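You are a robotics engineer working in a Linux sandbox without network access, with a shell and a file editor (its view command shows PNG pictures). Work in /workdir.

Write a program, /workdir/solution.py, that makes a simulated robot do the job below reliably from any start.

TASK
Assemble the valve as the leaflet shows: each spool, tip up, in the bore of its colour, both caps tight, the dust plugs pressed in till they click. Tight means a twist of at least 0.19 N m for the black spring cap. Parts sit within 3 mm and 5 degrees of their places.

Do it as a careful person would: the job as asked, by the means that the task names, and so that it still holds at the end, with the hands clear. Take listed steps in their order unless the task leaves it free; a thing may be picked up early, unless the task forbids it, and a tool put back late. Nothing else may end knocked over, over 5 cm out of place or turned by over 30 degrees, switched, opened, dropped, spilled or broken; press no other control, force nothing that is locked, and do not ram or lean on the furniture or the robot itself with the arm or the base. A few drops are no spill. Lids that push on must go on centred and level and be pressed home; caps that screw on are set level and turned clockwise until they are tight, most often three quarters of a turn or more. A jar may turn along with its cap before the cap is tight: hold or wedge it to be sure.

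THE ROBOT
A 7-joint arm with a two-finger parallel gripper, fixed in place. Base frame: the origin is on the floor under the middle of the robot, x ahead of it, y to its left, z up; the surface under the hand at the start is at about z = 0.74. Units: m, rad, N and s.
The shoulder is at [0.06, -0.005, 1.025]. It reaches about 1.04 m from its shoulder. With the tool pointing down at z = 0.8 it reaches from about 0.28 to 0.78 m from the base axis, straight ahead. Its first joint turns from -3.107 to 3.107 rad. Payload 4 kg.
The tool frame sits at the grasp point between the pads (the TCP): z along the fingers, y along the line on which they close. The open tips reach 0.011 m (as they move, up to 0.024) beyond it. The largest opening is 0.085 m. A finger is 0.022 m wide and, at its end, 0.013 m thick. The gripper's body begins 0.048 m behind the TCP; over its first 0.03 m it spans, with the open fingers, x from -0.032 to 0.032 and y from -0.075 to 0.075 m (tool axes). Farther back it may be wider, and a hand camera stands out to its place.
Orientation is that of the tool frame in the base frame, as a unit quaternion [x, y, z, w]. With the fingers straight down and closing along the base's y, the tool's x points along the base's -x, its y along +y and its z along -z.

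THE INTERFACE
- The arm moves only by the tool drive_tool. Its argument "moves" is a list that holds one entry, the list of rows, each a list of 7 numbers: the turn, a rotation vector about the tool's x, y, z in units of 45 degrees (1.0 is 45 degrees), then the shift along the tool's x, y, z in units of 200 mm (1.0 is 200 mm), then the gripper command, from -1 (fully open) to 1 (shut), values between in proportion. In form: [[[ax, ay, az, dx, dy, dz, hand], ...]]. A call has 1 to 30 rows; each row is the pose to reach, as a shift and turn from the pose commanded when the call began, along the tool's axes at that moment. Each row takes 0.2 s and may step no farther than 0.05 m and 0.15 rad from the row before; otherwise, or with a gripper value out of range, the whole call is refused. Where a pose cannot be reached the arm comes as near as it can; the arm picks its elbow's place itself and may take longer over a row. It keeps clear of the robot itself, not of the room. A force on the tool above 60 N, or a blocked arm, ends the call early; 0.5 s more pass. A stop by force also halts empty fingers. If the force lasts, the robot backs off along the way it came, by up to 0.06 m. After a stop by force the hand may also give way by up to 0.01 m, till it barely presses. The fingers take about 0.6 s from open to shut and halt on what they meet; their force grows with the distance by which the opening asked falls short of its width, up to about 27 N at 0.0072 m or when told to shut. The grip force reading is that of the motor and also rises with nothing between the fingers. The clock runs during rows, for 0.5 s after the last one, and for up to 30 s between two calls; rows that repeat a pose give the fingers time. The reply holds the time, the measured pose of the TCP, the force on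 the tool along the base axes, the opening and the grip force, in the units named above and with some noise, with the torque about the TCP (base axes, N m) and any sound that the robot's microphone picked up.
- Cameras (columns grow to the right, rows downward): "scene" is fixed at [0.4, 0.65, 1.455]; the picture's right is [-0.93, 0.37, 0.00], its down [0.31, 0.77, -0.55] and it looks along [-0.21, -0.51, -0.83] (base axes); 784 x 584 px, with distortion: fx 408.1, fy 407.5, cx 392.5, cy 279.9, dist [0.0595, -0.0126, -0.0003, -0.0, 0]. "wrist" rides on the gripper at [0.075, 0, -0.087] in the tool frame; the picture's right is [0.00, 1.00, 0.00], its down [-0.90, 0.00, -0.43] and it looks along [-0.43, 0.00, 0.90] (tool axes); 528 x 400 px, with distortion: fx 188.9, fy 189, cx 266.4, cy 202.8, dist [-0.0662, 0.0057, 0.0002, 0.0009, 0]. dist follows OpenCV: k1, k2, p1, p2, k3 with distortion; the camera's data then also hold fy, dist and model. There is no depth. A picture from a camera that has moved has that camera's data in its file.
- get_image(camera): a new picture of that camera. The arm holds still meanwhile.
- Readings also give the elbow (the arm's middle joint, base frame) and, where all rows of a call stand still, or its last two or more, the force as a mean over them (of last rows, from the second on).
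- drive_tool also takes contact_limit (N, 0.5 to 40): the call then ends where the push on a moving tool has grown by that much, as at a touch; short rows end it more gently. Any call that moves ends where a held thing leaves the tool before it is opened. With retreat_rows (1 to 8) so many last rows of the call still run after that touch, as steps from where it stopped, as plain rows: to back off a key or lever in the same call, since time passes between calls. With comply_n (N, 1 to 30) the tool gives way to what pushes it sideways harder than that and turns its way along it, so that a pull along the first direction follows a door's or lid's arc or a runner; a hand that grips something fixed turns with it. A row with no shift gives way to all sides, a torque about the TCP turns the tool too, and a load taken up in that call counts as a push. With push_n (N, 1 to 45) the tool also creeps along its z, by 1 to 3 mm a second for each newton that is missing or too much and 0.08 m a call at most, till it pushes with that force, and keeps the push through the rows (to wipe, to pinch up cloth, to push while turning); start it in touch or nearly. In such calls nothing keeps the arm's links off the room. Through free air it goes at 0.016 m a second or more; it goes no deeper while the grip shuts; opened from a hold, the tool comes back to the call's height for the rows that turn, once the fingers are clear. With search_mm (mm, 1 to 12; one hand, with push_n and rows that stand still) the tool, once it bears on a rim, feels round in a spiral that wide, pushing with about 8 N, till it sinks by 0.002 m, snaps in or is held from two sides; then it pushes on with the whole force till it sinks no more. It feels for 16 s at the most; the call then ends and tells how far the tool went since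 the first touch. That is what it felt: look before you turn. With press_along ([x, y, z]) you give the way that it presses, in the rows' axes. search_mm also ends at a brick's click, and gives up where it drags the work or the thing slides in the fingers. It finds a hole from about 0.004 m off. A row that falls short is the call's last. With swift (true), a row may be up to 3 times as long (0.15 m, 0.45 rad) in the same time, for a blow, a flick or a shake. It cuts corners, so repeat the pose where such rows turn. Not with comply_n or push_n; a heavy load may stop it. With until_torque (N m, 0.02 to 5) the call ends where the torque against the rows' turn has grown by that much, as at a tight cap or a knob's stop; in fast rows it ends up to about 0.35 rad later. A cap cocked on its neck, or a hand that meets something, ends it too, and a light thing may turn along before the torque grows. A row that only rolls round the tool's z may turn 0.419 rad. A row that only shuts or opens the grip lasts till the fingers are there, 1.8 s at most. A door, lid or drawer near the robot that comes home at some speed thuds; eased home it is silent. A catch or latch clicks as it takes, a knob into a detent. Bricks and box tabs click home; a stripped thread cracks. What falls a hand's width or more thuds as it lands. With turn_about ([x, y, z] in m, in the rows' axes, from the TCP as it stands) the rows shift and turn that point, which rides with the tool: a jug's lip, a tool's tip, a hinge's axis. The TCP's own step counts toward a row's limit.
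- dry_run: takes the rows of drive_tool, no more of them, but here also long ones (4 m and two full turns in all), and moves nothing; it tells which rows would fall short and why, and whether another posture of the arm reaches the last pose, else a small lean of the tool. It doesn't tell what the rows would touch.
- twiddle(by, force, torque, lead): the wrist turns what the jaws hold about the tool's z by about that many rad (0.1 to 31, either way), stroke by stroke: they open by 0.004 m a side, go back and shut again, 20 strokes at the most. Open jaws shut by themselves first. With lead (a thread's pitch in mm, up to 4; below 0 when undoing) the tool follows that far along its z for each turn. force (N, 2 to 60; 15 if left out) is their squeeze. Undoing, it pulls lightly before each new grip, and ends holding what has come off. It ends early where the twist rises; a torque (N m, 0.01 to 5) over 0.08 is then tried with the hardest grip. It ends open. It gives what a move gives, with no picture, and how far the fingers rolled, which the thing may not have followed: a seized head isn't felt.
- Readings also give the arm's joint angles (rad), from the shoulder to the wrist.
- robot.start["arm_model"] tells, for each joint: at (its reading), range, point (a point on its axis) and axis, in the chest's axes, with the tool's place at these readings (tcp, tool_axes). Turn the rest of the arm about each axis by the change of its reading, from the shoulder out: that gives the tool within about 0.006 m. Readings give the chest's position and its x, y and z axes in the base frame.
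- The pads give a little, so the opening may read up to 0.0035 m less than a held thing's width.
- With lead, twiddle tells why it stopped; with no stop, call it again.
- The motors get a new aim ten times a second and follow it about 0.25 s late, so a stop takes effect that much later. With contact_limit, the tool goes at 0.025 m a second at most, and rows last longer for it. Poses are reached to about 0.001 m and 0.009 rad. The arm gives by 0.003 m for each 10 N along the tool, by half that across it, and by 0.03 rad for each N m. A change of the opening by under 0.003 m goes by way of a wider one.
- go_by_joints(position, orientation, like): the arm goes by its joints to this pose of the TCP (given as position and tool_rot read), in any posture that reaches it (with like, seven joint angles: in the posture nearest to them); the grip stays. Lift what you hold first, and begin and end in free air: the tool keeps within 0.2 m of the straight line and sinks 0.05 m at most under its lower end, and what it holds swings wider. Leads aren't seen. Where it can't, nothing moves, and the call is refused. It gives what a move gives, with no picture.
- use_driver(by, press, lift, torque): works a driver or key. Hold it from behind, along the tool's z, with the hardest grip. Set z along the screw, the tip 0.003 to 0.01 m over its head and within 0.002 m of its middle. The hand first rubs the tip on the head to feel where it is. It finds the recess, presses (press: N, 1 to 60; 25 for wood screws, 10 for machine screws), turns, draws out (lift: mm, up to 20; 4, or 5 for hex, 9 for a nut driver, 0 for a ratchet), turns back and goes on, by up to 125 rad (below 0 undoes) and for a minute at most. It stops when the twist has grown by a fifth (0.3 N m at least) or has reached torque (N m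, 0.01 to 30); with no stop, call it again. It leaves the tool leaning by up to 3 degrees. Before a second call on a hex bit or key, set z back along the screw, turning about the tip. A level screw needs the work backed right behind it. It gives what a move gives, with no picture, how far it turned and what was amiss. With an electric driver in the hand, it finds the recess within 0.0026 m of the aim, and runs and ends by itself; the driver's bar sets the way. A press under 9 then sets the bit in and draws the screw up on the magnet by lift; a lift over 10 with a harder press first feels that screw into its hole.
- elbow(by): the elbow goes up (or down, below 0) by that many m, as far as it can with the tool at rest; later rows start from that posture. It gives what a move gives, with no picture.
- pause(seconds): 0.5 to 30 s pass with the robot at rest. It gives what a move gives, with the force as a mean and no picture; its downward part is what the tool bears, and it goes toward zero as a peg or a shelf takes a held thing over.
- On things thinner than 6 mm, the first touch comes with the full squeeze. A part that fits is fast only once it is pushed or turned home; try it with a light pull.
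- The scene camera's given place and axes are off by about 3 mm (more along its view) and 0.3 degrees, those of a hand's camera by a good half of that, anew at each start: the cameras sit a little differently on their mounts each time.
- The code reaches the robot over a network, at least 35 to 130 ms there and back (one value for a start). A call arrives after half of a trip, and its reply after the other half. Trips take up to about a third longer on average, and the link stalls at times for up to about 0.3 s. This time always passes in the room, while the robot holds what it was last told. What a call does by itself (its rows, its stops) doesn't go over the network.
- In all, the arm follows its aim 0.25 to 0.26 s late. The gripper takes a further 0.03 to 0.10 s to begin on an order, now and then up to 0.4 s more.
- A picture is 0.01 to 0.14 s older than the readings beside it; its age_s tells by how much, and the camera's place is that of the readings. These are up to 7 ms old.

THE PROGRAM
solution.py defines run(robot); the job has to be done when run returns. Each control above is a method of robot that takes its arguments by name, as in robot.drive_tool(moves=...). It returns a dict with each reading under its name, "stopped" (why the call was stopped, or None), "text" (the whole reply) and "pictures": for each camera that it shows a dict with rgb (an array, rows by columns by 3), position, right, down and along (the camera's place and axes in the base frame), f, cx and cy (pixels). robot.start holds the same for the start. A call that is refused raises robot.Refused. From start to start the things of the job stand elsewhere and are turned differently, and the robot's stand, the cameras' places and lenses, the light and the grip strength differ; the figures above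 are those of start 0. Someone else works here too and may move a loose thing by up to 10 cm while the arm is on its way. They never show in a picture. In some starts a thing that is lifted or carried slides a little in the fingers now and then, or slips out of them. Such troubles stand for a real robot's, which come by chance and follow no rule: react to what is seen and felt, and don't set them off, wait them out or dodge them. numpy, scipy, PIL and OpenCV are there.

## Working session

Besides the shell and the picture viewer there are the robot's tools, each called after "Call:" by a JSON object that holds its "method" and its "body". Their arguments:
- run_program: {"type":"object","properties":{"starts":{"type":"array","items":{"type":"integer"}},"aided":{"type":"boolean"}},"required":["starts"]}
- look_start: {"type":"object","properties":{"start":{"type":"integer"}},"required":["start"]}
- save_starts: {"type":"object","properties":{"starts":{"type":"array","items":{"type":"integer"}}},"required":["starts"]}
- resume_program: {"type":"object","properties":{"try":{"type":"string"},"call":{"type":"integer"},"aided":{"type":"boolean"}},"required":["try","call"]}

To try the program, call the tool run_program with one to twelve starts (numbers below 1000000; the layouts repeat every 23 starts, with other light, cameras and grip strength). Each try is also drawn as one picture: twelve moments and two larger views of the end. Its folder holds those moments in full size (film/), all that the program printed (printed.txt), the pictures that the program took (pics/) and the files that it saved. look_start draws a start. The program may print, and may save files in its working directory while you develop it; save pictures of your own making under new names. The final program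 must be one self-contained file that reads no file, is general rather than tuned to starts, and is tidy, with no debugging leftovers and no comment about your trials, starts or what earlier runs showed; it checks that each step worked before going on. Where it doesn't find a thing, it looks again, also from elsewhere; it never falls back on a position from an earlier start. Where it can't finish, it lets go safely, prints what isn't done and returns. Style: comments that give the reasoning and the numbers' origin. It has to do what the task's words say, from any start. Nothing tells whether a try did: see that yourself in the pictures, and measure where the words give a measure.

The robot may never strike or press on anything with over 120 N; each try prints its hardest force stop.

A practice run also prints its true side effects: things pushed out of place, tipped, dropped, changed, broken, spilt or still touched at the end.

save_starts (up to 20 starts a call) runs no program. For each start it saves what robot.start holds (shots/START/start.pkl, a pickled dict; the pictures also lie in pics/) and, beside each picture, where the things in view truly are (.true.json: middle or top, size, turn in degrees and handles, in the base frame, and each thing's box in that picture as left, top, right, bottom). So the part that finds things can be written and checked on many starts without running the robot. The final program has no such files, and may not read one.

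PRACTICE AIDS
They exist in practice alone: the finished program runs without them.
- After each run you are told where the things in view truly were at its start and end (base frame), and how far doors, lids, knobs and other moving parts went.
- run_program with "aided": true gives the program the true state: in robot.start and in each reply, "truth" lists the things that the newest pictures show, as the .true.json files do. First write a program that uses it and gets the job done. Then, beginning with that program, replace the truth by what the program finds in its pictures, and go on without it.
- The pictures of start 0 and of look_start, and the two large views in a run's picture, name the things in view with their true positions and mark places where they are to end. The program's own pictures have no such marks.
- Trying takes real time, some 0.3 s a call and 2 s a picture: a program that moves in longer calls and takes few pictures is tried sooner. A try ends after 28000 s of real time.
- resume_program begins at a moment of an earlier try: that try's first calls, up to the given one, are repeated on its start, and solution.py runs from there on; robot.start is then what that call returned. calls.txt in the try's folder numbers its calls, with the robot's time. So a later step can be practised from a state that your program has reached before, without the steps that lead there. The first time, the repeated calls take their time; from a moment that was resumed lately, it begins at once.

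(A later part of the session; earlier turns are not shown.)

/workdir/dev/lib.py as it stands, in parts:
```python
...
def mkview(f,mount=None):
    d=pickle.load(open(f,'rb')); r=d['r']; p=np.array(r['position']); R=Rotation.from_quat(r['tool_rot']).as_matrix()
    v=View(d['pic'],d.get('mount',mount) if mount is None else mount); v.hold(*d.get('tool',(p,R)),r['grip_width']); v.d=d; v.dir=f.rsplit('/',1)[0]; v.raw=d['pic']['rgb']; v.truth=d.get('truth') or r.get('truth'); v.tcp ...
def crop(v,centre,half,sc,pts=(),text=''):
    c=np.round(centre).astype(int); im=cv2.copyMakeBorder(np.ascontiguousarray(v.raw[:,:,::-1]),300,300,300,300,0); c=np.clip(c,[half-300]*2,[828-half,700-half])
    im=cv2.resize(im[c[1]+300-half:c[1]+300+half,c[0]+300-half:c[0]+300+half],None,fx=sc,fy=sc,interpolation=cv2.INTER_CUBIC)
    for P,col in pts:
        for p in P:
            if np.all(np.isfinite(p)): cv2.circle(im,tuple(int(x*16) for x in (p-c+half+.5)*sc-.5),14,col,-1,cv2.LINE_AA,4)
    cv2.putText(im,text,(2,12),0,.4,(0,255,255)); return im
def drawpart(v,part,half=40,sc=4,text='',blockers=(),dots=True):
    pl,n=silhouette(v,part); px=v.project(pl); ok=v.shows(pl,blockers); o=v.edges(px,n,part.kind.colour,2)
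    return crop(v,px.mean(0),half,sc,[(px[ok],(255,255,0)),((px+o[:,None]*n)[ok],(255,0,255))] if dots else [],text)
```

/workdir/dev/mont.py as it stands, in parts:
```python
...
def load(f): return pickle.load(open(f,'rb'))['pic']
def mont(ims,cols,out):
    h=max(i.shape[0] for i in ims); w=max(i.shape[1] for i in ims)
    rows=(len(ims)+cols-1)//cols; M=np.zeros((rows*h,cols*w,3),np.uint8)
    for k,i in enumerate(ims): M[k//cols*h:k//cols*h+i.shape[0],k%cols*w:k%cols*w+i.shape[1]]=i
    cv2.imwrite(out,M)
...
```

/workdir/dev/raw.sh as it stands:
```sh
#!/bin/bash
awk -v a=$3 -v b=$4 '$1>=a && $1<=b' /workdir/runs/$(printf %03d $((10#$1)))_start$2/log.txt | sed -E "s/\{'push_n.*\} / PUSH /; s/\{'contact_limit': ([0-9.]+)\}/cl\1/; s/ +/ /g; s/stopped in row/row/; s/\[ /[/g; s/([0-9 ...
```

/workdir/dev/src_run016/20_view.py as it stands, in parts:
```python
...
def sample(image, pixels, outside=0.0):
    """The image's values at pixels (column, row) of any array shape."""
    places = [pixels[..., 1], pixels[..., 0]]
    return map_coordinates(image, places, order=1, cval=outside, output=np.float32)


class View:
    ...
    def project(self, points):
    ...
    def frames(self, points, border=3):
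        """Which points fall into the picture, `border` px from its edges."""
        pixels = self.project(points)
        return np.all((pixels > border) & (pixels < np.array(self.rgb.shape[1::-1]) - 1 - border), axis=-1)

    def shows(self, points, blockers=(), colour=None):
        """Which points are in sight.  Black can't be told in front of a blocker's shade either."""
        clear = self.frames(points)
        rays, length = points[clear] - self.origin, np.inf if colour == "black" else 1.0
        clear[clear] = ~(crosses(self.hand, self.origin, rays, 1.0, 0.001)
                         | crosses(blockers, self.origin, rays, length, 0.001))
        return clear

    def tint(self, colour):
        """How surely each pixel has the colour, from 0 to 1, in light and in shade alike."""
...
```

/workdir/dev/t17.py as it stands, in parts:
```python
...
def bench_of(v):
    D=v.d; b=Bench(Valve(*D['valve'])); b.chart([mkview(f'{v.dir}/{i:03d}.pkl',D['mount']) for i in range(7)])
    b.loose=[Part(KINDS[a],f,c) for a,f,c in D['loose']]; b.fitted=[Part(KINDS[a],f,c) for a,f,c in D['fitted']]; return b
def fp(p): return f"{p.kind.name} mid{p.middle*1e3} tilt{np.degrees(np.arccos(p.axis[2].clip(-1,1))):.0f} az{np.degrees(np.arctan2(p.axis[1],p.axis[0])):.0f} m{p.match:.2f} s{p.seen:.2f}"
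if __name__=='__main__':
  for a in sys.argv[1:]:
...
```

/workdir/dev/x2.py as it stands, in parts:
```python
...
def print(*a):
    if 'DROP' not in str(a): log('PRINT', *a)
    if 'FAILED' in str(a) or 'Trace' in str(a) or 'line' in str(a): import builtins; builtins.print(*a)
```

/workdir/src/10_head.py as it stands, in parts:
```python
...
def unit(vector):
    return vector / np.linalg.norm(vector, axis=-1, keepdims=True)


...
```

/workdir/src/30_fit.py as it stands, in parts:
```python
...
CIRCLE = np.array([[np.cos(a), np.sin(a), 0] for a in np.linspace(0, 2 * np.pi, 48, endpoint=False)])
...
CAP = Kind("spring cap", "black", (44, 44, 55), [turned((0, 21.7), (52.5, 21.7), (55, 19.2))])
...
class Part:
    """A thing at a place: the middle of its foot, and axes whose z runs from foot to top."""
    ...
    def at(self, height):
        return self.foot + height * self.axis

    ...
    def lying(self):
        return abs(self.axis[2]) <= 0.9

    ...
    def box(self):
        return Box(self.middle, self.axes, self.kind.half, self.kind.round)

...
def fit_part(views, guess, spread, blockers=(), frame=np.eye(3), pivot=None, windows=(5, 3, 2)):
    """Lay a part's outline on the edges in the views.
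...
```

Call:
{"method": "run_program", "body": {"starts": [19,27,29,34,49,75,77,80,86,37], "aided": true}}

```text
start 19: the program ran to its end; ended at 1061 s after 505 calls; force stops 0; side effects: none; picture: runs/025_start19/film.png
truly, at the start (base frame, m): blue-tipped spool middle [0.692, -0.298, 0.803], turned -146.0 degrees; orange wiper ring middle [0.364, -0.231, 0.744], turned -3.0 degrees; green spring middle [0.577, -0.176, 0.755], turned -21.0 degrees; yellow-tipped spool middle [0.75, -0.259, 0.803], turned -146.0 degrees; orange wiper ring middle [0.712, -0.049, 0.744], turned 77.0 degrees; green spring middle [0.531, -0.403, 0.755], turned -149.0 degrees; black spring cap middle [0.431, -0.483, 0.767], turned 66.0 degrees; black spring cap middle [0.11, -0.484, 0.767], turned 159.0 degrees; red dust plug middle [0.481, -0.208, 0.752], turned -58.0 degrees; red dust plug middle [0.358, -0.443, 0.752], turned 176.0 degrees; red dust plug middle [0.369, -0.349, 0.752], turned -168.0 degrees
truly, at the end (base frame, m): black spring cap middle [0.537, -0.31, 0.853], turned 88.0 degrees; black spring cap middle [0.48, -0.367, 0.853], turned -151.0 degrees; red dust plug middle [0.433, -0.332, 0.829], turned 96.0 degrees; red dust plug middle [0.467, -0.298, 0.829], turned -165.0 degrees; red dust plug middle [0.501, -0.264, 0.829], turned 142.0 degrees; dust plug rack middle [0.251, -0.392, 0.749], turned -135.0 degrees; graded spool pallet middle [0.721, -0.279, 0.757], turned -146.0 degrees; leaflet middle [0.746, -0.509, 0.873], turned -135.0 degrees

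start 27: the program ran to its end; ended at 906 s after 429 calls; force stops 0; side effects: none; picture: runs/025_start27/film.png
truly, at the start (base frame, m): blue-tipped spool middle [0.406, 0.54, 0.803], turned -69.0 degrees; orange wiper ring middle [0.38, 0.448, 0.744], turned -30.0 degrees; green spring middle [0.59, 0.403, 0.755], turned 3.0 degrees; yellow-tipped spool middle [0.381, 0.606, 0.803], turned -69.0 degrees; orange wiper ring middle [0.28, 0.329, 0.744], turned -79.0 degrees; green spring middle [0.218, 0.4, 0.755], turned -154.0 degrees; black spring cap middle [0.481, 0.072, 0.767], turned -137.0 degrees; black spring cap middle [0.614, -0.054, 0.767], turned -65.0 degrees; red dust plug middle [0.41, 0.233, 0.752], turned -115.0 degrees; red dust plug middle [0.717, 0.188, 0.752], turned -13.0 degrees; red dust plug middle [0.707, 0.066, 0.752], turned -78.0 degrees; dust plug rack middle [0.569, 0.074, 0.749], turned -45.0 degrees
truly, at the end (base frame, m): black spring cap middle [0.487, 0.36, 0.853], turned -102.0 degrees; black spring cap middle [0.544, 0.303, 0.853], turned -23.0 degrees; red dust plug middle [0.44, 0.325, 0.829], turned -108.0 degrees; red dust plug middle [0.474, 0.291, 0.829], turned 5.0 degrees; red dust plug middle [0.508, 0.257, 0.829], turned -50.0 degrees; dust plug rack middle [0.569, 0.074, 0.749], turned -45.0 degrees; leaflet middle [0.749, 0.447, 0.873], turned -43.0 degrees; graded spool pallet middle [0.394, 0.573, 0.757], turned -69.0 degrees

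start 29: the program ran to its end; ended at 1454 s after 649 calls; force stops 0; side effects: none; picture: runs/025_start29/film.png
truly, at the start (base frame, m): blue-tipped spool middle [0.514, 0.415, 0.803], turned -108.0 degrees; orange wiper ring middle [0.374, 0.513, 0.744], turned -66.0 degrees; green spring middle [0.298, 0.46, 0.755], turned 109.0 degrees; yellow-tipped spool middle [0.535, 0.482, 0.803], turned -108.0 degrees; orange wiper ring middle [0.335, 0.387, 0.744], turned -41.0 degrees; green spring middle [0.296, 0.196, 0.755], turned 90.0 degrees; black spring cap middle [0.383, 0.131, 0.767], turned -37.0 degrees; black spring cap middle [0.333, -0.175, 0.767], turned -120.0 degrees; red dust plug middle [0.477, -0.038, 0.752], turned 18.0 degrees; red dust plug middle [0.354, 0.242, 0.752], turned -18.0 degrees; red dust plug middle [0.57, 0.119, 0.752], turned -60.0 degrees; dust plug rack middle [0.355, -0.05, 0.749], turned -90.0 degrees
truly, at the end (base frame, m): black spring cap middle [0.499, 0.21, 0.853], turned -22.0 degrees; black spring cap middle [0.499, 0.13, 0.853], turned -67.0 degrees; red dust plug middle [0.441, 0.17, 0.829], turned -18.0 degrees; red dust plug middle [0.441, 0.218, 0.829], turned -28.0 degrees; red dust plug middle [0.441, 0.122, 0.829], turned -130.0 degrees; dust plug rack middle [0.355, -0.05, 0.749], turned -90.0 degrees; leaflet middle [0.776, 0.147, 0.873], turned -87.0 degrees; graded spool pallet middle [0.525, 0.45, 0.757], turned -108.0 degrees

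start 34: the program ran to its end; ended at 1479 s after 659 calls; force stops 0; side effects: none; picture: runs/025_start34/film.png
truly, at the start (base frame, m): blue-tipped spool middle [0.664, -0.002, 0.803], turned -98.0 degrees; orange wiper ring middle [0.537, -0.143, 0.744], turned 153.0 degrees; green spring middle [0.479, -0.073, 0.755], turned -48.0 degrees; yellow-tipped spool middle [0.673, 0.067, 0.803], turned -98.0 degrees; orange wiper ring middle [0.433, -0.217, 0.744], turned 50.0 degrees; green spring middle [0.523, -0.276, 0.755], turned -167.0 degrees; black spring cap middle [0.766, -0.086, 0.767], turned 53.0 degrees; black spring cap middle [0.803, -0.207, 0.767], turned 78.0 degrees; red dust plug middle [0.727, -0.459, 0.752], turned -172.0 degrees; red dust plug middle [0.637, -0.334, 0.752], turned -166.0 degrees; red dust plug middle [0.484, -0.444, 0.75], turned -26.0 degrees; graded spool pallet middle [0.669, 0.033, 0.757], turned -98.0 degrees
truly, at the end (base frame, m): black spring cap middle [0.649, -0.14, 0.852], turned 43.0 degrees; black spring cap middle [0.649, -0.22, 0.852], turned 31.0 degrees; red dust plug middle [0.591, -0.18, 0.829], turned -162.0 degrees; red dust plug middle [0.591, -0.132, 0.829], turned -150.0 degrees; red dust plug middle [0.591, -0.228, 0.829], turned -11.0 degrees; dust plug rack middle [0.534, -0.397, 0.749], turned -76.0 degrees; graded spool pallet middle [0.669, 0.033, 0.757], turned -98.0 degrees; leaflet middle [0.965, -0.233, 0.873], turned -88.0 degrees

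start 49: the program ran to its end; ended at 1022 s after 437 calls; force stops 0; side effects: none; picture: runs/025_start49/film.png
truly, at the start (base frame, m): blue-tipped spool middle [0.77, 0.189, 0.803], turned -87.0 degrees; orange wiper ring middle [0.673, 0.23, 0.744], turned 103.0 degrees; green spring middle [0.455, 0.284, 0.755], turned -40.0 degrees; yellow-tipped spool middle [0.767, 0.259, 0.803], turned -87.0 degrees; orange wiper ring middle [0.497, -0.039, 0.744], turned 72.0 degrees; green spring middle [0.724, -0.061, 0.755], turned 46.0 degrees; black spring cap middle [0.661, -0.265, 0.767], turned -51.0 degrees; black spring cap middle [0.796, -0.288, 0.767], turned 73.0 degrees; red dust plug middle [0.528, 0.04, 0.752], turned -84.0 degrees; red dust plug middle [0.439, -0.33, 0.752], turned 171.0 degrees; red dust plug middle [0.736, -0.151, 0.752], turned -136.0 degrees; dust plug rack middle [0.505, -0.2, 0.749], turned -90.0 degrees
truly, at the end (base frame, m): black spring cap middle [0.649, 0.06, 0.853], turned -14.0 degrees; black spring cap middle [0.649, -0.02, 0.853], turned 92.0 degrees; red dust plug middle [0.591, 0.068, 0.829], turned -59.0 degrees; red dust plug middle [0.591, 0.02, 0.829], turned -145.0 degrees; red dust plug middle [0.591, -0.028, 0.829], turned 108.0 degrees; dust plug rack middle [0.505, -0.2, 0.749], turned -90.0 degrees; graded spool pallet middle [0.768, 0.224, 0.757], turned -87.0 degrees; leaflet middle [0.967, -0.081, 0.873], turned -93.0 degrees

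start 75: the program ran to its end; ended at 1452 s after 620 calls; force stops 0; side effects: vv cap0 on the floor; picture: runs/025_start75/film.png
truly, at the start (base frame, m): blue-tipped spool middle [0.514, 0.415, 0.803], turned -108.0 degrees; orange wiper ring middle [0.374, 0.513, 0.744], turned -66.0 degrees; green spring middle [0.298, 0.46, 0.755], turned 109.0 degrees; yellow-tipped spool middle [0.535, 0.482, 0.803], turned -108.0 degrees; orange wiper ring middle [0.335, 0.387, 0.744], turned -41.0 degrees; green spring middle [0.296, 0.196, 0.755], turned 90.0 degrees; black spring cap middle [0.383, 0.131, 0.767], turned -37.0 degrees; black spring cap middle [0.333, -0.175, 0.767], turned -120.0 degrees; red dust plug middle [0.477, -0.038, 0.752], turned 18.0 degrees; red dust plug middle [0.354, 0.242, 0.752], turned -18.0 degrees; red dust plug middle [0.57, 0.119, 0.752], turned -60.0 degrees; dust plug rack middle [0.355, -0.05, 0.749], turned -90.0 degrees; leaflet middle [0.776, 0.147, 0.873], turned -87.0 degrees
truly, at the end (base frame, m): orange wiper ring middle [0.499, 0.13, 0.839], turned -149.0 degrees; green spring middle [0.499, 0.13, 0.859], turned -163.0 degrees; yellow-tipped spool middle [0.499, 0.13, 0.811], turned -133.0 degrees; black spring cap middle [0.499, 0.21, 0.853], turned -54.0 degrees; red dust plug middle [0.441, 0.17, 0.829], turned 40.0 degrees; red dust plug middle [0.441, 0.122, 0.829], turned 140.0 degrees; red dust plug middle [0.441, 0.218, 0.829], turned -36.0 degrees; dust plug rack middle [0.355, -0.05, 0.749], turned -90.0 degrees; leaflet middle [0.776, 0.147, 0.873], turned -87.0 degrees; graded spool pallet middle [0.524, 0.448, 0.757], turned -108.0 degrees
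FAILED the spring cap couldn't be fitted

start 77: the program ran to its end; ended at 385 s after 164 calls; force stops 0; side effects: none; picture: runs/025_start77/film.png
truly, at the start (base frame, m): blue-tipped spool middle [0.375, 0.633, 0.803], turned -68.0 degrees; orange wiper ring middle [0.273, 0.527, 0.744], turned 133.0 degrees; green spring middle [0.244, 0.328, 0.755], turned -32.0 degrees; yellow-tipped spool middle [0.349, 0.698, 0.803], turned -68.0 degrees; orange wiper ring middle [0.306, 0.364, 0.744], turned -141.0 degrees; green spring middle [0.137, 0.497, 0.755], turned -91.0 degrees; black spring cap middle [0.31, 0.251, 0.767], turned -64.0 degrees; black spring cap middle [0.703, 0.212, 0.767], turned -119.0 degrees; red dust plug middle [0.545, 0.341, 0.752], turned 115.0 degrees; red dust plug middle [0.688, 0.36, 0.752], turned -79.0 degrees; red dust plug middle [0.528, 0.21, 0.752], turned -95.0 degrees; dust plug rack middle [0.463, 0.18, 0.749], turned -45.0 degrees
truly, at the end (base frame, m): blue-tipped spool middle [0.381, 0.466, 0.811], turned -81.0 degrees; orange wiper ring middle [0.273, 0.527, 0.744], turned 133.0 degrees; green spring middle [0.244, 0.328, 0.755], turned -32.0 degrees; yellow-tipped spool middle [0.378, 0.625, 0.786], turned 24.0 degrees; orange wiper ring middle [0.306, 0.364, 0.744], turned -141.0 degrees; green spring middle [0.137, 0.497, 0.755], turned -91.0 degrees; black spring cap middle [0.31, 0.251, 0.767], turned -64.0 degrees; black spring cap middle [0.703, 0.212, 0.767], turned -119.0 degrees; red dust plug middle [0.545, 0.341, 0.752], turned 115.0 degrees; red dust plug middle [0.688, 0.36, 0.752], turned -79.0 degrees; red dust plug middle [0.528, 0.21, 0.752], turned -95.0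 degrees; graded spool pallet middle [0.362, 0.666, 0.757], turned -68.0 degrees
FAILED the yellow spool couldn't be fitted

start 80: the program ran to its end; ended at 1117 s after 522 calls; force stops 0; side effects: none; picture: runs/025_start80/film.png
truly, at the start (base frame, m): blue-tipped spool middle [0.664, -0.002, 0.803], turned -98.0 degrees; orange wiper ring middle [0.537, -0.144, 0.744], turned 153.0 degrees; green spring middle [0.479, -0.073, 0.755], turned -48.0 degrees; yellow-tipped spool middle [0.673, 0.067, 0.803], turned -98.0 degrees; orange wiper ring middle [0.433, -0.217, 0.744], turned 50.0 degrees; green spring middle [0.523, -0.276, 0.755], turned -167.0 degrees; black spring cap middle [0.766, -0.086, 0.767], turned 53.0 degrees; black spring cap middle [0.803, -0.207, 0.767], turned 78.0 degrees; red dust plug middle [0.727, -0.459, 0.752], turned -172.0 degrees; red dust plug middle [0.637, -0.334, 0.752], turned -167.0 degrees; red dust plug middle [0.484, -0.444, 0.75], turned -26.0 degrees
truly, at the end (base frame, m): black spring cap middle [0.649, -0.14, 0.853], turned -149.0 degrees; black spring cap middle [0.649, -0.22, 0.853], turned 178.0 degrees; red dust plug middle [0.591, -0.18, 0.829], turned -162.0 degrees; red dust plug middle [0.591, -0.132, 0.829], turned -179.0 degrees; red dust plug middle [0.591, -0.228, 0.829], turned 123.0 degrees; dust plug rack middle [0.534, -0.397, 0.749], turned -76.0 degrees; graded spool pallet middle [0.668, 0.034, 0.757], turned -98.0 degrees; leaflet middle [0.965, -0.233, 0.873], turned -88.0 degrees

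start 86: the program ran to its end; ended at 1598 s after 737 calls; force stops 3, the hardest at 70 N; side effects: none; picture: runs/025_start86/film.png
truly, at the start (base frame, m): blue-tipped spool middle [0.339, 0.663, 0.803], turned -69.0 degrees; orange wiper ring middle [0.214, 0.433, 0.744], turned -83.0 degrees; green spring middle [0.56, 0.55, 0.755], turned 49.0 degrees; yellow-tipped spool middle [0.314, 0.729, 0.803], turned -69.0 degrees; orange wiper ring middle [0.543, 0.37, 0.744], turned 159.0 degrees; green spring middle [0.299, 0.386, 0.755], turned 40.0 degrees; black spring cap middle [0.388, 0.265, 0.767], turned 132.0 degrees; black spring cap middle [0.65, 0.267, 0.767], turned 23.0 degrees; red dust plug middle [0.628, 0.108, 0.752], turned -145.0 degrees; red dust plug middle [0.591, 0.34, 0.752], turned -54.0 degrees; red dust plug middle [0.628, 0.168, 0.752], turned -17.0 degrees; dust plug rack middle [0.498, 0.216, 0.749], turned -45.0 degrees
truly, at the end (base frame, m): orange wiper ring middle [0.473, 0.445, 0.839], turned -89.0 degrees; yellow-tipped spool middle [0.473, 0.445, 0.811], turned -82.0 degrees; green spring middle [0.473, 0.445, 0.859], turned 29.0 degrees; black spring cap middle [0.323, 0.447, 0.762], turned -148.0 degrees; black spring cap middle [0.416, 0.501, 0.853], turned 58.0 degrees; red dust plug middle [0.404, 0.432, 0.829], turned -104.0 degrees; red dust plug middle [0.438, 0.398, 0.829], turned -134.0 degrees; red dust plug middle [0.37, 0.466, 0.829], turned 23.0 degrees; dust plug rack middle [0.499, 0.216, 0.749], turned -45.0 degrees; leaflet middle [0.698, 0.625, 0.873], turned -43.0 degrees; graded spool pallet middle [0.327, 0.696, 0.757], turned -69.0 degrees
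FAILED the spring cap couldn't be fitted

start 37: the program ran to its end; ended at 1128 s after 479 calls; force stops 0; side effects: none; picture: runs/025_start37/film.png
truly, at the start (base frame, m): blue-tipped spool middle [0.195, 0.542, 0.803], turned -9.0 degrees; orange wiper ring middle [0.262, 0.782, 0.744], turned 128.0 degrees; green spring middle [0.3, 0.638, 0.755], turned 162.0 degrees; yellow-tipped spool middle [0.126, 0.553, 0.803], turned -9.0 degrees; orange wiper ring middle [0.32, 0.347, 0.744], turned -144.0 degrees; green spring middle [0.536, 0.357, 0.755], turned 52.0 degrees; black spring cap middle [0.543, 0.209, 0.767], turned 121.0 degrees; black spring cap middle [0.397, 0.148, 0.767], turned -116.0 degrees; red dust plug middle [0.289, 0.267, 0.752], turned -116.0 degrees; red dust plug middle [0.492, 0.431, 0.752], turned 1.0 degrees; red dust plug middle [0.253, 0.31, 0.752], turned 26.0 degrees; graded spool pallet middle [0.16, 0.547, 0.757], turned -9.0 degrees
truly, at the end (base frame, m): black spring cap middle [0.381, 0.466, 0.853], turned 154.0 degrees; black spring cap middle [0.438, 0.409, 0.853], turned -90.0 degrees; red dust plug middle [0.155, 0.054, 0.056], turned -6.0 degrees; red dust plug middle [0.334, 0.431, 0.829], turned 21.0 degrees; red dust plug middle [0.368, 0.397, 0.829], turned 20.0 degrees; graded spool pallet middle [0.16, 0.547, 0.757], turned -9.0 degrees
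FAILED the dust plug couldn't be fitted
```

```bash
cd /workdir && cat /tmp/t18_after.txt | cut -c1-170; grep -h go_by runs/025_start*/log.txt | cut -c1-60,150-330; for s in 77 86 37 75 19 27 29 34 49 80; do echo == $s; python3 dev/ep.py 025 $s | grep -v '^$' | cut -c1-520; done
```

```text
155
016:15:126,127,128:spring BAD e2 true [0.156, 0.405, 0.754] t90 got spring mid[154.58 403.87 755.  ] tilt0 az-14 m0.53 s2.03 1
016:16:110,111,112:plug MISS [([0.421, 0.402, 0.75], 100)]
017:15:73,74,75:plug MISS [([0.687, 0.521, 0.754], 61)]
021:23:29,30,31:yellow MISS [([0.599, -0.022, 0.79], 0)]
021:31:20,21,22:blue MISS [([0.559, 0.012, 0.79], 0)]
021:31:35,36,37:yellow BAD e24 true [0.34, 0.682, 0.825] t0 got yellow spool mid[348.41 688.05 803.  ] tilt0 az81 m0.98 s1.00 1
yellow t90 m0.80 10s | yellow t90 m0.67 9s | cap t0 m0.70 4s | cap t90 m0.99 1s | blue t90 m0.71 10s | yellow t0 m0.81 1s | ring t0 m0.63 0s | spring t0 m0.75 2s | spring
  12.6 go_by_joints {'position': [0.3739, -0.0248, 1.1374], 0, 1.5707963267948966, 0, 1.5707963267948966, 0]} | None |  [0.3742, -0.0245, 1.1373]
  11.6 go_by_joints {'position': [0.3737, 0.0155, 1.1365], '.5707963267948966, 0, 1.5707963267948966, 0]} | None |  [0.3741, 0.0154, 1.1364]
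  12.0 go_by_joints {'position': [0.3717, -0.0388, 1.1366], , 0, 0, 1.5707963267948966, 0, 1.5707963267948966, 0]} | None |  [0.3715, -0.0392, 1.1365]
  11.6 go_by_joints {'position': [0.3736, -0.0041, 1.1361], 0, 1.5707963267948966, 0, 1.5707963267948966, 0]} | None |  [0.3735, -0.0041, 1.1356]
  12.1 go_by_joints {'position': [0.3726, -0.0198, 1.1373],  1.5707963267948966, 0, 1.5707963267948966, 0]} | None |  [0.3728, -0.0202, 1.137]
  12.3 go_by_joints {'position': [0.3749, -0.0034, 1.1366], 0, 1.5707963267948966, 0, 1.5707963267948966, 0]} | None |  [0.3754, -0.0034, 1.1369]
  11.2 go_by_joints {'position': [0.3735, 0.003, 1.1362], 'o 1.5707963267948966, 0, 1.5707963267948966, 0]} | None |  [0.3731, 0.0026, 1.1357]
  10.4 go_by_joints {'position': [0.3732, 0.0168, 1.1367], ', 0, 1.5707963267948966, 0, 1.5707963267948966, 0]} | None |  [0.3733, 0.0165, 1.1368]
  11.7 go_by_joints {'position': [0.3725, -0.0341, 1.1358],  0, 1.5707963267948966, 0, 1.5707963267948966, 0]} | None |  [0.3724, -0.0346, 1.1358]
== 77
0 BLUE SPOOL: DROP[368 620 973] seek found[pool 375 632 753 U m0.92] 105take(pool,lean-2,room29) FIT (T15 381,466,811 t0)
142 YELLOW SPOOL: DROP[355 671 1002] seek (T18 378,625,786 t90) seek !!_choose_Lost('it_is_nowhere_in_sig seek seek !!_choose_Lost('it_is_nowhere_in_sig FAILED
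== 86
107 YELLOW SPOOL: DROP[308 704 1001] seek found[pool 314 729 753 U m0.98] 141take(pool,lean-14,room56) FIT (T19 473,445,811 t0)
232 WIPER RING: DROP[420 442 920] seek (T28 328,441,744 t0) found[ring 327 441 740 U m0.58] 270take(ring,lean-14,room8) PARK (T33 210,493,784 t0) 311take(ring,lean0,room46) FIT (T37 474,445,864 t0)
357 SPRING: DROP[415 501 915] seek (T41 507,529,755 t180) found[ring 506 529 740 U m0.99] 395take(ring,lean0,room16) FIT (T47 416,501,859 t180)
469 SPRING CAP: DROP[402 409 945] seek (T54 472,252,780 t90) found[ cap 490 232 779 L m0.94] 529take( cap,lean0,room39) FIT (T64 416,501,858 t0)
683 SPRING CAP: PARK DROP[473 444 948] seek (T70 438,408,852 t0) seek !!_choose_Lost('it_is_nowhere_in_sig seek seek !!_choose_Lost('it_is_nowhere_in_sig FAILED
1040 DUST PLUG: DROP[590 341 936] seek (T108 603,373,750 t100) found[plug 598 362 752 L m0.95] 1079take(plug,lean0,room18) FIT (T113 368,465,863 t0)
1124 DUST PLUG: !the_fingers_shut_to_0_mm,_not_16') seek (T117 565,86,752 t0) found[plug 564 86 740 U m1.00] 1160take(plug,lean0,room35) FIT (T122 405,433,862 t0) !it_stops_short_of_its_seat') PARK (T125 210,491,793 t0) 1273take(plug,lean0,room57) FIT
1325 DUST PLUG: PARK PARK DROP[438 400 902] seek (T139 634,125,750 t100) found[plug 640 115 752 L m1.00] 1454take(plug,lean-50,room19) PARK 1504take(plug,lean0,room63) FIT !the_arm_didn't_get_to_its_place_(it PARK (T147 210,493,792 t9) 1559take(plug,lean0,room58) FIT (T150 439,400,864 t0)
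== 37
0 BLUE SPOOL: DROP[357 477 997] seek (T9 329,622,751 t90) found[pool 282 639 751 L m0.68] found[ring 307 662 740 U m0.90] 96take(pool,lean-35,room1) PARK (T14 160,413,790 t90) 148take(pool,lean-35,room11) PARK (T17 175,397,829 t1) 201take(pool,lean0,room83) FIT (T21 381,466,811 t0)
317 WIPER RING: !the_fingers_shut_to_0_mm,_not_31') seek (T32 195,709,744 t0) found[ring 196 709 740 U m0.86] 358take(ring,lean-2,room43) FIT (T38 438,409,839 t0)
864 DUST PLUG: DROP[403 364 888] seek (T66 155,53,56 t99) seek !!_choose_Lost('it_is_nowhere_in_sig seek seek !!_choose_Lost('it_is_nowhere_in_sig FAILED
== 75
115 YELLOW SPOOL: DROP[531 477 998] seek found[pool 535 480 753 U m0.95] 151take(pool,lean0,room56) FIT (T20 499,130,811 t0)
227 WIPER RING: DROP[498 128 908] seek (T27 481,177,829 t0) found[ring 480 177 825 U m0.73] 268take(ring,lean0,room4) FIT (T33 500,130,864 t0)
313 SPRING: DROP[295 195 925] seek (T37 293,193,755 t0) found[ring 292 193 740 U m0.78] 352take(ring,lean2,room15) FIT (T43 499,210,859 t0)
391 SPRING: DROP[498 129 916] seek (T46 584,2,754 t90) found[ring 575 -10 754 L m0.86] 433take(ring,lean41,room16) PARK (T51 576,-90,795 t180) 476take(ring,lean0,room48) FIT (T55 499,130,859 t180)
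518 SPRING CAP: DROP[498 209 947] seek (T58 5,347,27 t0) seek 672take( cap,lean0,room13) FIT (T79 499,210,858 t0)
835 SPRING CAP: !!_choose_Lost('it_is_nowhere_in_sig seek seek !!_choose_Lost('it_is_nowhere_in_sig seek seek !!_choose_Lost('it_is_nowhere_in_sig FAILED
1249 DUST PLUG: DROP[352 240 899] seek (T131 326,254,750 t100) found[plug 336 249 752 L m0.98] 1283take(plug,lean0,room62) FIT (T136 441,170,864 t0)
1324 DUST PLUG: PARK DROP[345 456 875] seek found[plug 343 455 740 U m0.98] 1411take(plug,lean0,room62) FIT (T148 439,121,863 t0)
== 19
109 YELLOW SPOOL: DROP[727 -252 998] seek (T13 715,-282,786 t90) found[pool 755 -254 786 L m0.81] 145take(pool,lean-45,room3) PARK (T18 559,-45,832 t0) 199take(pool,lean0,room100) FIT (T22 480,-367,811 t0)
354 SPRING: DROP[614 -212 924] seek (T39 624,-149,754 t90) found[ring 629 -163 754 L m0.75] 402take(ring,lean-45,room26) PARK (T44 558,-104,794 t1) 444take(ring,lean0,room48) FIT (T48 480,-366,859 t0)
772 DUST PLUG: DROP[499 -263 885] seek (T59 612,-155,751 t61) found[plug 619 -147 745 L m0.99] 814take(plug,lean0,room7) FIT (T64 501,-262,863 t0)
896 DUST PLUG: PARK DROP[456 -286 934] seek (T75 509,-190,751 t61) found[plug 502 -199 745 L m0.93] 972take(plug,lean28,room14) PARK 1017take(plug,lean0,room47) FIT (T83 433,-331,863 t0)
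== 27
182 WIPER RING: DROP[402 316 923] seek (T21 309,336,744 t0) found[ring 309 335 740 U m0.83] 220take(ring,lean0,room37) FIT (T27 544,303,839 t0)
259 SPRING: DROP[588 402 872] seek (T30 597,394,755 t0) found[ring 596 393 740 U m0.96] 297take(ring,lean0,room21) FIT (T36 487,359,859 t0)
337 SPRING: DROP[217 400 923] seek (T39 189,376,754 t90) found[ring 178 365 754 L m0.58] 409take(ring,lean45,room14) PARK (T50 219,470,797 t180) 454take(ring,lean0,room49) FIT (T54 544,303,859 t180)
== 29
0 BLUE SPOOL: DROP[498 210 968] seek (T9 631,208,751 t90) found[pool 594 173 751 L m0.73] 109take(pool,lean0,room6) PARK (T14 534,-134,791 t90) 162take(pool,lean35,room39) PARK (T17 535,-153,831 t0) 207take(pool,lean0,room104) FIT (T22 499,210,811 t0)
260 YELLOW SPOOL: DROP[500 128 959] seek (T25 610,179,751 t90) found[pool 641 216 751 L m0.76] found[ring 296 195 740 U m0.97] found[plug 667 11 745 L m0.86] 298take(pool,lean2,room8) PARK (T30 537,-134,791 t90) 360take(pool,lean45,room14) (T31 533,-135,751 t90) PARK (T33 535,-133,832 t0) 403take(pool,lean0,room89) FIT (T37 499,130,811 t0)
480 WIPER RING: !the_fingers_shut_to_0_mm,_not_31') seek (T44 439,463,744 t0) found[ring 439 461 740 U m0.83] 518take(ring,lean0,room9) FIT (T50 500,131,864 t0)
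562 SPRING: DROP[346 198 924] seek (T54 294,184,755 t0) found[ring 294 183 740 U m0.93] 598take(ring,lean2,room11) FIT (T60 499,210,859 t0)
996 DUST PLUG: DROP[476 -37 899] seek (T79 529,-62,750 t100) found[plug 540 -68 752 L m0.99] 1030take(plug,lean0,room52) PARK (T84 556,-70,791 t99) 1080take(plug,lean45,room13) PARK (T87 556,-72,792 t1) 1133take(plug,lean0,room63) FIT (T90 442,170,864 t0)
1174 DUST PLUG: 1174SWEEP PARK DROP[441 122 932] seek (T101 503,-16,752 t180) found[plug 503 -16 765 U m1.00] 1319take(plug,lean41,room15) PARK (T106 555,-28,791 t99) 1366take(plug,lean45,room13) PARK (T109 554,-26,790 t6) 1411take(plug,lean0,room54) FIT (T112 441,121,864 t0)
== 34
0 BLUE SPOOL: DROP[664 -2 949] seek found[pool 662 -1 753 U m0.90] 112take(pool,lean0,room20) FIT (T15 649,-140,811 t0)
149 YELLOW SPOOL: DROP[649 -219 966] seek (T18 799,-172,751 t90) found[pool 848 -170 751 L m0.76] 183take(pool,lean-7,room4) found[ cap 812 -211 740 U m0.67] PARK (T23 538,84,791 t90) 238take(pool,lean45,room14) PARK (T26 539,127,830 t0) 283take(pool,lean0,room94) FIT (T30 649,-220,811 t0)
371 WIPER RING: DROP[647 -219 912] seek (T39 611,-219,829 t0) found[ring 610 -218 825 U m0.80] 410take(ring,lean0,room4) FIT (T45 649,-220,839 t0)
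445 SPRING: DROP[536 -186 925] seek found[ring 520 -197 740 U m0.99] 490take(ring,lean0,room12) FIT (T56 649,-140,859 t0)
558 SPRING CAP: DROP[748 -83 944] seek found[ cap 764 -84 740 U m0.94] 593take( cap,lean0,room50) FIT (T69 649,-140,858 t0)
731 SPRING CAP: DROP[717 -214 949] seek (T72 825,-247,762 t90) found[ cap 798 -248 761 L m0.64] 768take( cap,lean-21,room24) PARK (T77 539,87,802 t90) 812take( cap,lean35,room8) no 824take( cap,lean45,room19) no 835take( cap,lean35,room8) no 852take( cap,lean45,room19) no 863take( cap,lean35,room8) no 880take( cap,lean45,room19) no 891take( cap,lean35,room8) no seek 925take( cap,lean35,room8) no 935take( cap,lean45,room19) no 946take( cap,lean35,room8) no 962take( cap,lean45,room19) no 974take( cap,lean35,room8) no
1264 DUST PLUG: PARK DROP[589 -226 904] seek (T121 534,-216,750 t100) found[plug 545 -211 752 L m0.95] 1342take(plug,lean-2,room8) PARK (T126 537,84,790 t99) 1386take(plug,lean45,room13) PARK (T129 538,126,792 t6) 1433take(plug,lean0,room63) FIT (T132 593,-229,862 t0)
== 49
249 SPRING: DROP[709 -35 926] seek (T28 693,-89,754 t90) found[ring 678 -91 754 L m0.78] 286take(ring,lean0,room48) FIT (T34 649,59,859 t0)
803 DUST PLUG: DROP[652 -52 932] seek (T62 682,-154,750 t100) found[plug 669 -154 752 L m0.95] 839take(plug,lean0,room39) FIT (T67 592,19,863 t0)
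== 80
108 YELLOW SPOOL: DROP[647 -218 998] seek (T13 795,-127,751 t90) found[pool 811 -174 751 L m0.73] found[ cap 862 -205 761 L m0.65] 142take(pool,lean-45,room31) PARK (T18 539,127,830 t1) 198take(pool,lean0,room94) FIT (T22 649,-220,811 t0)
310 SPRING: DROP[541 -253 926] seek found[ring 518 -290 740 U m0.98] 346take(ring,lean0,room11) FIT (T39 649,-140,859 t0)
419 SPRING CAP: DROP[645 -141 948] seek (T46 766,-164,767 t180) found[ cap 765 -165 794 U m0.86] 456take( cap,lean-21,room17) FIT (T52 649,-140,859 t0)
597 SPRING CAP: PARK PARK !it_slipped_out_of_the_fingers') seek found[ cap 536 89 740 U m0.98] 725take( cap,lean0,room69) FIT (T67 649,-220,858 t0)
887 DUST PLUG: DROP[591 -132 904] seek (T72 600,-171,837 t0) found[plug 600 -172 825 U m0.94] 927take(plug,lean0,room8) FIT (T77 591,-133,861 t0)
960 DUST PLUG: !it_slipped_out_of_the_fingers') seek found[plug 726 -460 740 U m0.99] 994take(plug,lean-21,room56) FIT (T86 591,-181,863 t1)
```

```bash
cd /workdir && python3 dev/mont.py view/m.png 3 1 - runs/025_start77/01{6,7,8}.pkl runs/025_start86/07{0,1,2}.pkl; dev/raw.sh 25 34 800 900 170 | grep -v " d[0-9]* "; grep -n "force on the tool\|above" runs/025_start86/log.txt | grep -v "changed" | cut -c1-250
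```

```text
 802 pic 77
 808 lower -> False
 812 let_go -> <spring cap [517 103 762 ] ax[822 -568.97] m0.00 s0.00>
 812 plan_grip -> <grip [549 80.39 772.86] sw-45 lean35.0 op60 room8.7>
 812 >> take <spring cap [517 103 761.88] ax[822 -568.97] m0.00 s0.00> <grip [549 80.39 772.86] sw-45 lean35.0 op60 room8.7>
 817 pic 78
 817 examine -> <spring cap [517 106 761.88] ax[826 -562.96] m0.82 s1.00>
 823 pic 79
 823 examine -> <spring cap [562 76.12 761.69] ax[-828 559.36] m0.79 s1.00>
 823 take -> False
 823 plan_grip -> <grip [526 100 771.94] sw133 lean45.0 op60 room19.9>
 823 >> take <spring cap [562 76.12 761.69] ax[-828 559.36] m0.79 s1.00> <grip [526 100 771.94] sw133 lean45.0 op60 room19.9>
 835 pic 80
 835 examine -> <spring cap [516 107 761.88] ax[830 -557.33] m0.99 s1.00>
 835 take -> False
 835 plan_grip -> <grip [549 84.8 772.86] sw-44 lean35.0 op60 room8.7>
 835 >> take <spring cap [516 107 761.88] ax[830 -557.33] m0.99 s1.00> <grip [549 84.8 772.86] sw-44 lean35.0 op60 room8.7>
 845 pic 81
 845 examine -> <spring cap [517 106 761.88] ax[827 -561.46] m0.82 s1.00>
 851 pic 82
 851 examine -> <spring cap [562 75.93 761.69] ax[-828 560 ] m0.80 s1.00>
 851 take -> False
 851 plan_grip -> <grip [526 100 771.94] sw133 lean45.0 op60 room19.9>
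 851 >> take <spring cap [562 75.93 761.69] ax[-828 560 ] m0.80 s1.00> <grip [526 100 771.94] sw133 lean45.0 op60 room19.9>
 862 pic 83
 862 examine -> <spring cap [516 106 761.88] ax[828 -559.29] m0.99 s1.00>
 862 take -> False
 862 plan_grip -> <grip [550 84.36 772.86] sw-44 lean35.0 op60 room8.7>
 862 >> take <spring cap [516 106 761.88] ax[828 -559.29] m0.99 s1.00> <grip [550 84.36 772.86] sw-44 lean35.0 op60 room8.7>
 873 pic 84
 873 examine -> <spring cap [517 106 761.88] ax[827 -562.07] m0.83 s1.00>
 880 pic 85
 880 examine -> <spring cap [562 76.01 761.69] ax[-828 559.73] m0.80 s1.00>
 880 take -> False
 880 plan_grip -> <grip [526 100 771.94] sw133 lean45.0 op60 room19.9>
 880 >> take <spring cap [562 76.01 761.69] ax[-828 559.73] m0.80 s1.00> <grip [526 100 771.94] sw133 lean45.0 op60 room19.9>
 891 pic 86
 891 examine -> <spring cap [516 106 761.88] ax[830 -556.69] m0.99 s1.00>
 891 take -> False
 891 plan_grip -> <grip [549 84.37 772.86] sw-44 lean35.0 op60 room8.7>
 891 >> take <spring cap [516 106 761.88] ax[830 -556.69] m0.99 s1.00> <grip [549 84.37 772.86] sw-44 lean35.0 op60 room8.7>
920:1192.2      d2  z0.8716 err[2.99 1.18 6.8 ] foot[-4.61  4.29 18.42] Fh[ 2.03 -0.28  4.9 ] w0.0159 stopped in row 2: the force on the tool passed its stops so far: 1, the hardest at 67 N
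952:1237.4      d2  z0.8715 err[2.59 1.78 6.7 ] foot[-5.15  3.6  18.33] Fh[ 0.58 -0.56  4.5 ] w0.0159 stopped in row 2: the force on the tool passed its stops so far: 2, the hardest at 68 N
1011:1301.6      d2  z0.8706 err[1.87 2.69 6.52] foot[-5.07  2.14 18.16] Fh[-0.41 -0.45 -0.4 ] w0.0163 stopped in row 2: the force on the tool passed its stops so far: 3, the hardest at 70 N
```

View /workdir/view/m.png

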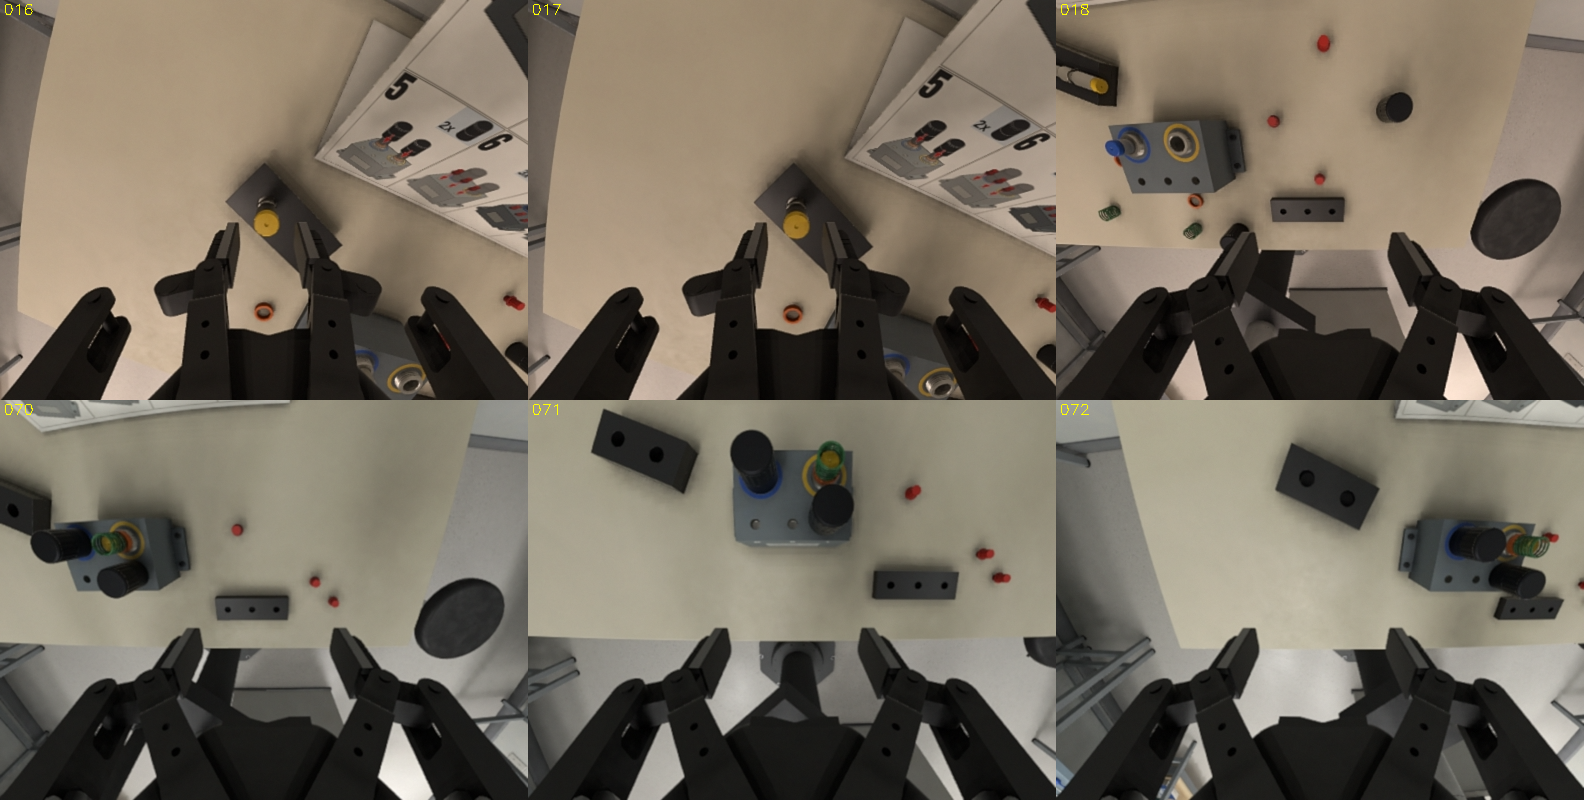

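```bash
cd /workdir && python3 dev/t17.py 25:77:18,19,20:yellow 25:86:70,71,72:cap | cut -c1-150; python3 dev/mont.py view/m.png 3 1 - runs/025_start77/01{8,9}.pkl runs/025_start77/020.pkl runs/025_start34/0{78,79,80}.pkl
```

```text
25:77:18,19,20:yellow truth [([0.378, 0.625, 0.786], 90, 24.0)]
  cand [435.12 526.67 845.  ] yellow spool mid[428.35 536.78 790.  ] tilt0 az103 m0.33 s2.35 0.4s
  cand [430.88 535.15 835.35] yellow spool mid[428.27 536.75 790.  ] tilt0 az96 m0.34 s2.35 0.5s
  cand [369.33 588.15 845.  ] yellow spool mid[361.93 586.63 825.  ] tilt0 az-158 m0.21 s1.00 0.5s
  cand [386.32 545.74 835.35] yellow spool mid[387.98 543.59 790.  ] tilt0 az44 m0.14 s3.00 0.6s
25:86:70,71,72:cap truth [([0.438, 0.408, 0.852], 0, -147.0), ([0.416, 0.501, 0.853], 0, 58.0)]
  cand [435.8  414.42 880.  ] spring cap mid[437.84 408.56 852.5 ] tilt0 az-159 m0.39 s2.70 0.6s
  cand [590.84 -20.39 795.  ] spring cap mid[595.77 -54.92 761.7 ] tilt90 az135 m0.22 s1.02 0.9s
  cand [777.51 -11.82 795.  ] spring cap mid[777.51 -11.82 822.5 ] tilt0 az0 m0.00 s0.00 1.1s
  cand [718.14 -71.24 795.  ] spring cap mid[ 731.31 -101.64  761.7 ] tilt90 az77 m0.26 s1.00 1.3s
```

View /workdir/view/m.png

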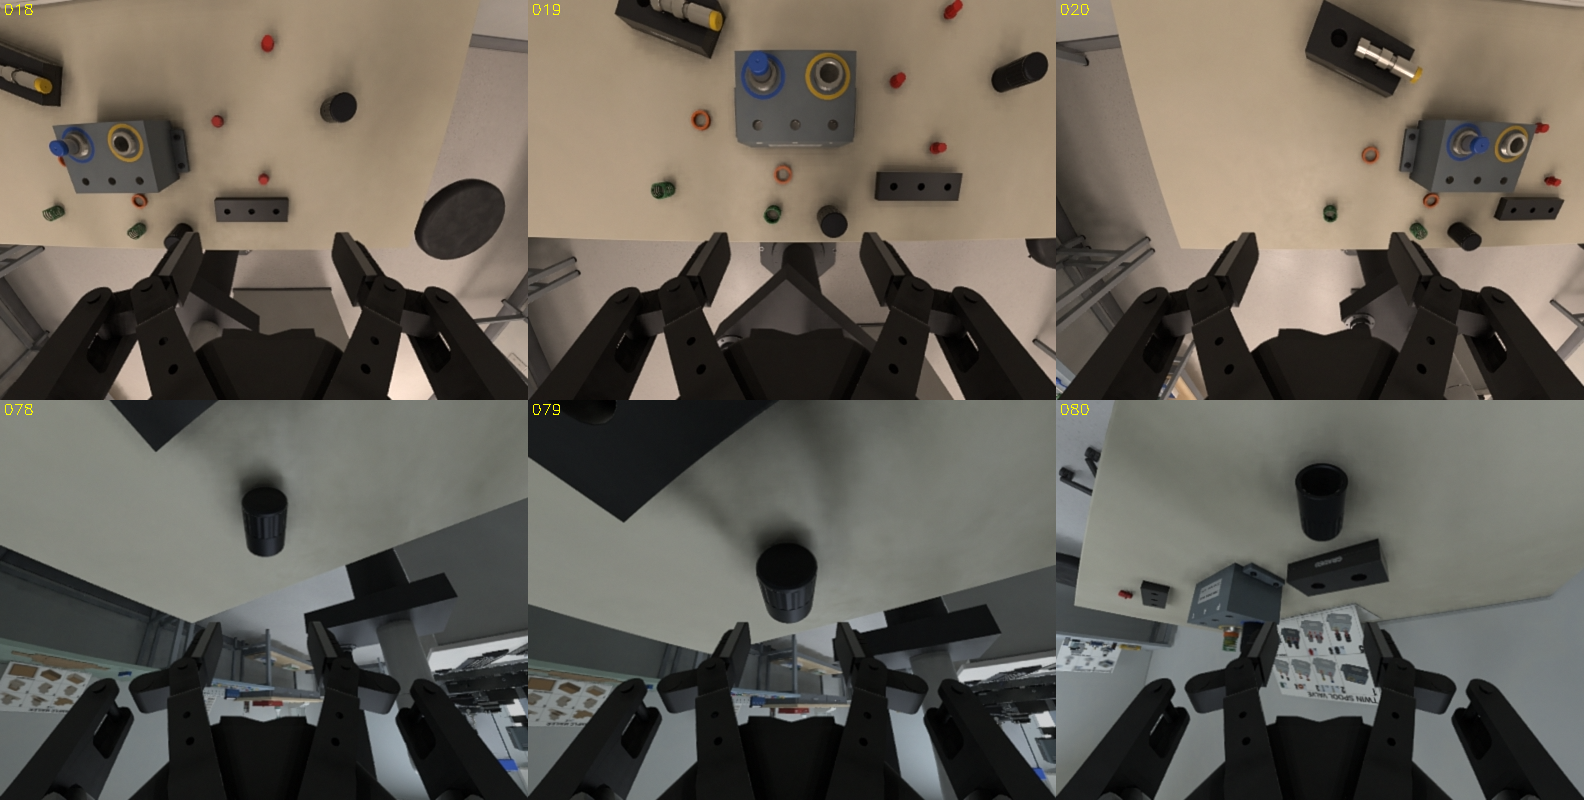

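```bash
cd /workdir && cat > dev/t21.py <<'EOF'
# cap ends: features of mouth vs top, from truth
exec(open('dev/t17.py').read().split("if __name__")[0])
from multiprocessing import Pool
def one(f):
    d=pickle.load(open(f,'rb')); T=d['truth']
    if not T or not d['loose']: return []
    T=T['things'] if isinstance(T,dict) else T
    caps=[Part(CAP,a,c) for n,a,c in d['loose'] if n=='spring cap']; out=[]; v=None
    for c in caps:
        t=[t for t in T if 'cap' in t['name'] and np.linalg.norm(c.middle-t['centre'])<.006]
        if not t: continue
        t=t[0]
        if t['tilt']<10 and hash(f)%12: continue
        v=v or mkview(f)
        if not v.frames(c.middle): continue
        c=fit_part([v],c,[.003,.003,0,0,0,0.1*c.lying()])
        if c.match<.5: continue
        for end,sense in ((c.foot,-1),(c.at(CAP.height),1)):
            facing=sense*c.axis@unit(v.origin-end)
            if facing<.3: continue
            L=[]
            for r in (.003,.008,.012,.016,.018,.020):
                sp=end+r*CIRCLE@c.axes.T; cl=v.shows(sp)
                L.append(np.median(sample(v.hsv[...,2],v.project(sp[cl]))) if cl.mean()>.5 else np.nan)
            out.append((f,t['tilt'],sense,c.axis[2],facing,np.linalg.norm(v.origin-end),L,end,c.axis*sense))
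    return out
if __name__=='__main__':
    F=[f for r in ('016','017','021','025') for f in sorted(glob.glob(f'runs/{r}_start*/[0-9]*.pkl'))]
    with Pool(2) as P: R=[x for r in P.map(one,F,50) for x in r]
    pickle.dump(R,open('/tmp/capends.pkl','wb')); print(len(R))
EOF
time python3 dev/t21.py; cat > /tmp/t.py <<'EOF'
exec(open('dev/t17.py').read().split("if __name__")[0])
V=[mkview(f'runs/025_start86/{n:03d}.pkl') for n in (70,71,72)]; b=bench_of(V[0])
p=Part(CAP,[.438,.408,.825]); ims=[drawpart(v,p,50,4,blockers=[o.box() for o in b.fitted]) for v in V]
ims+=[crop(type('o',(),{'raw':np.repeat((v.tint('black')*255).astype(np.uint8)[...,None],3,2)}),v.project(p.middle),50,4) for v in V]
mont(ims,3,'view/m.png'); print(V[1].hsv[110,270],V[1].hsv[110,300],V[1].hsv[110,280])
EOF
python3 /tmp/t.py
```

```text
339
[215.13   0.22   0.53] [224.9    0.22   0.16] [212.62   0.21   0.41]
real	0m21.206s
user	0m29.341s
sys	0m6.872s
```

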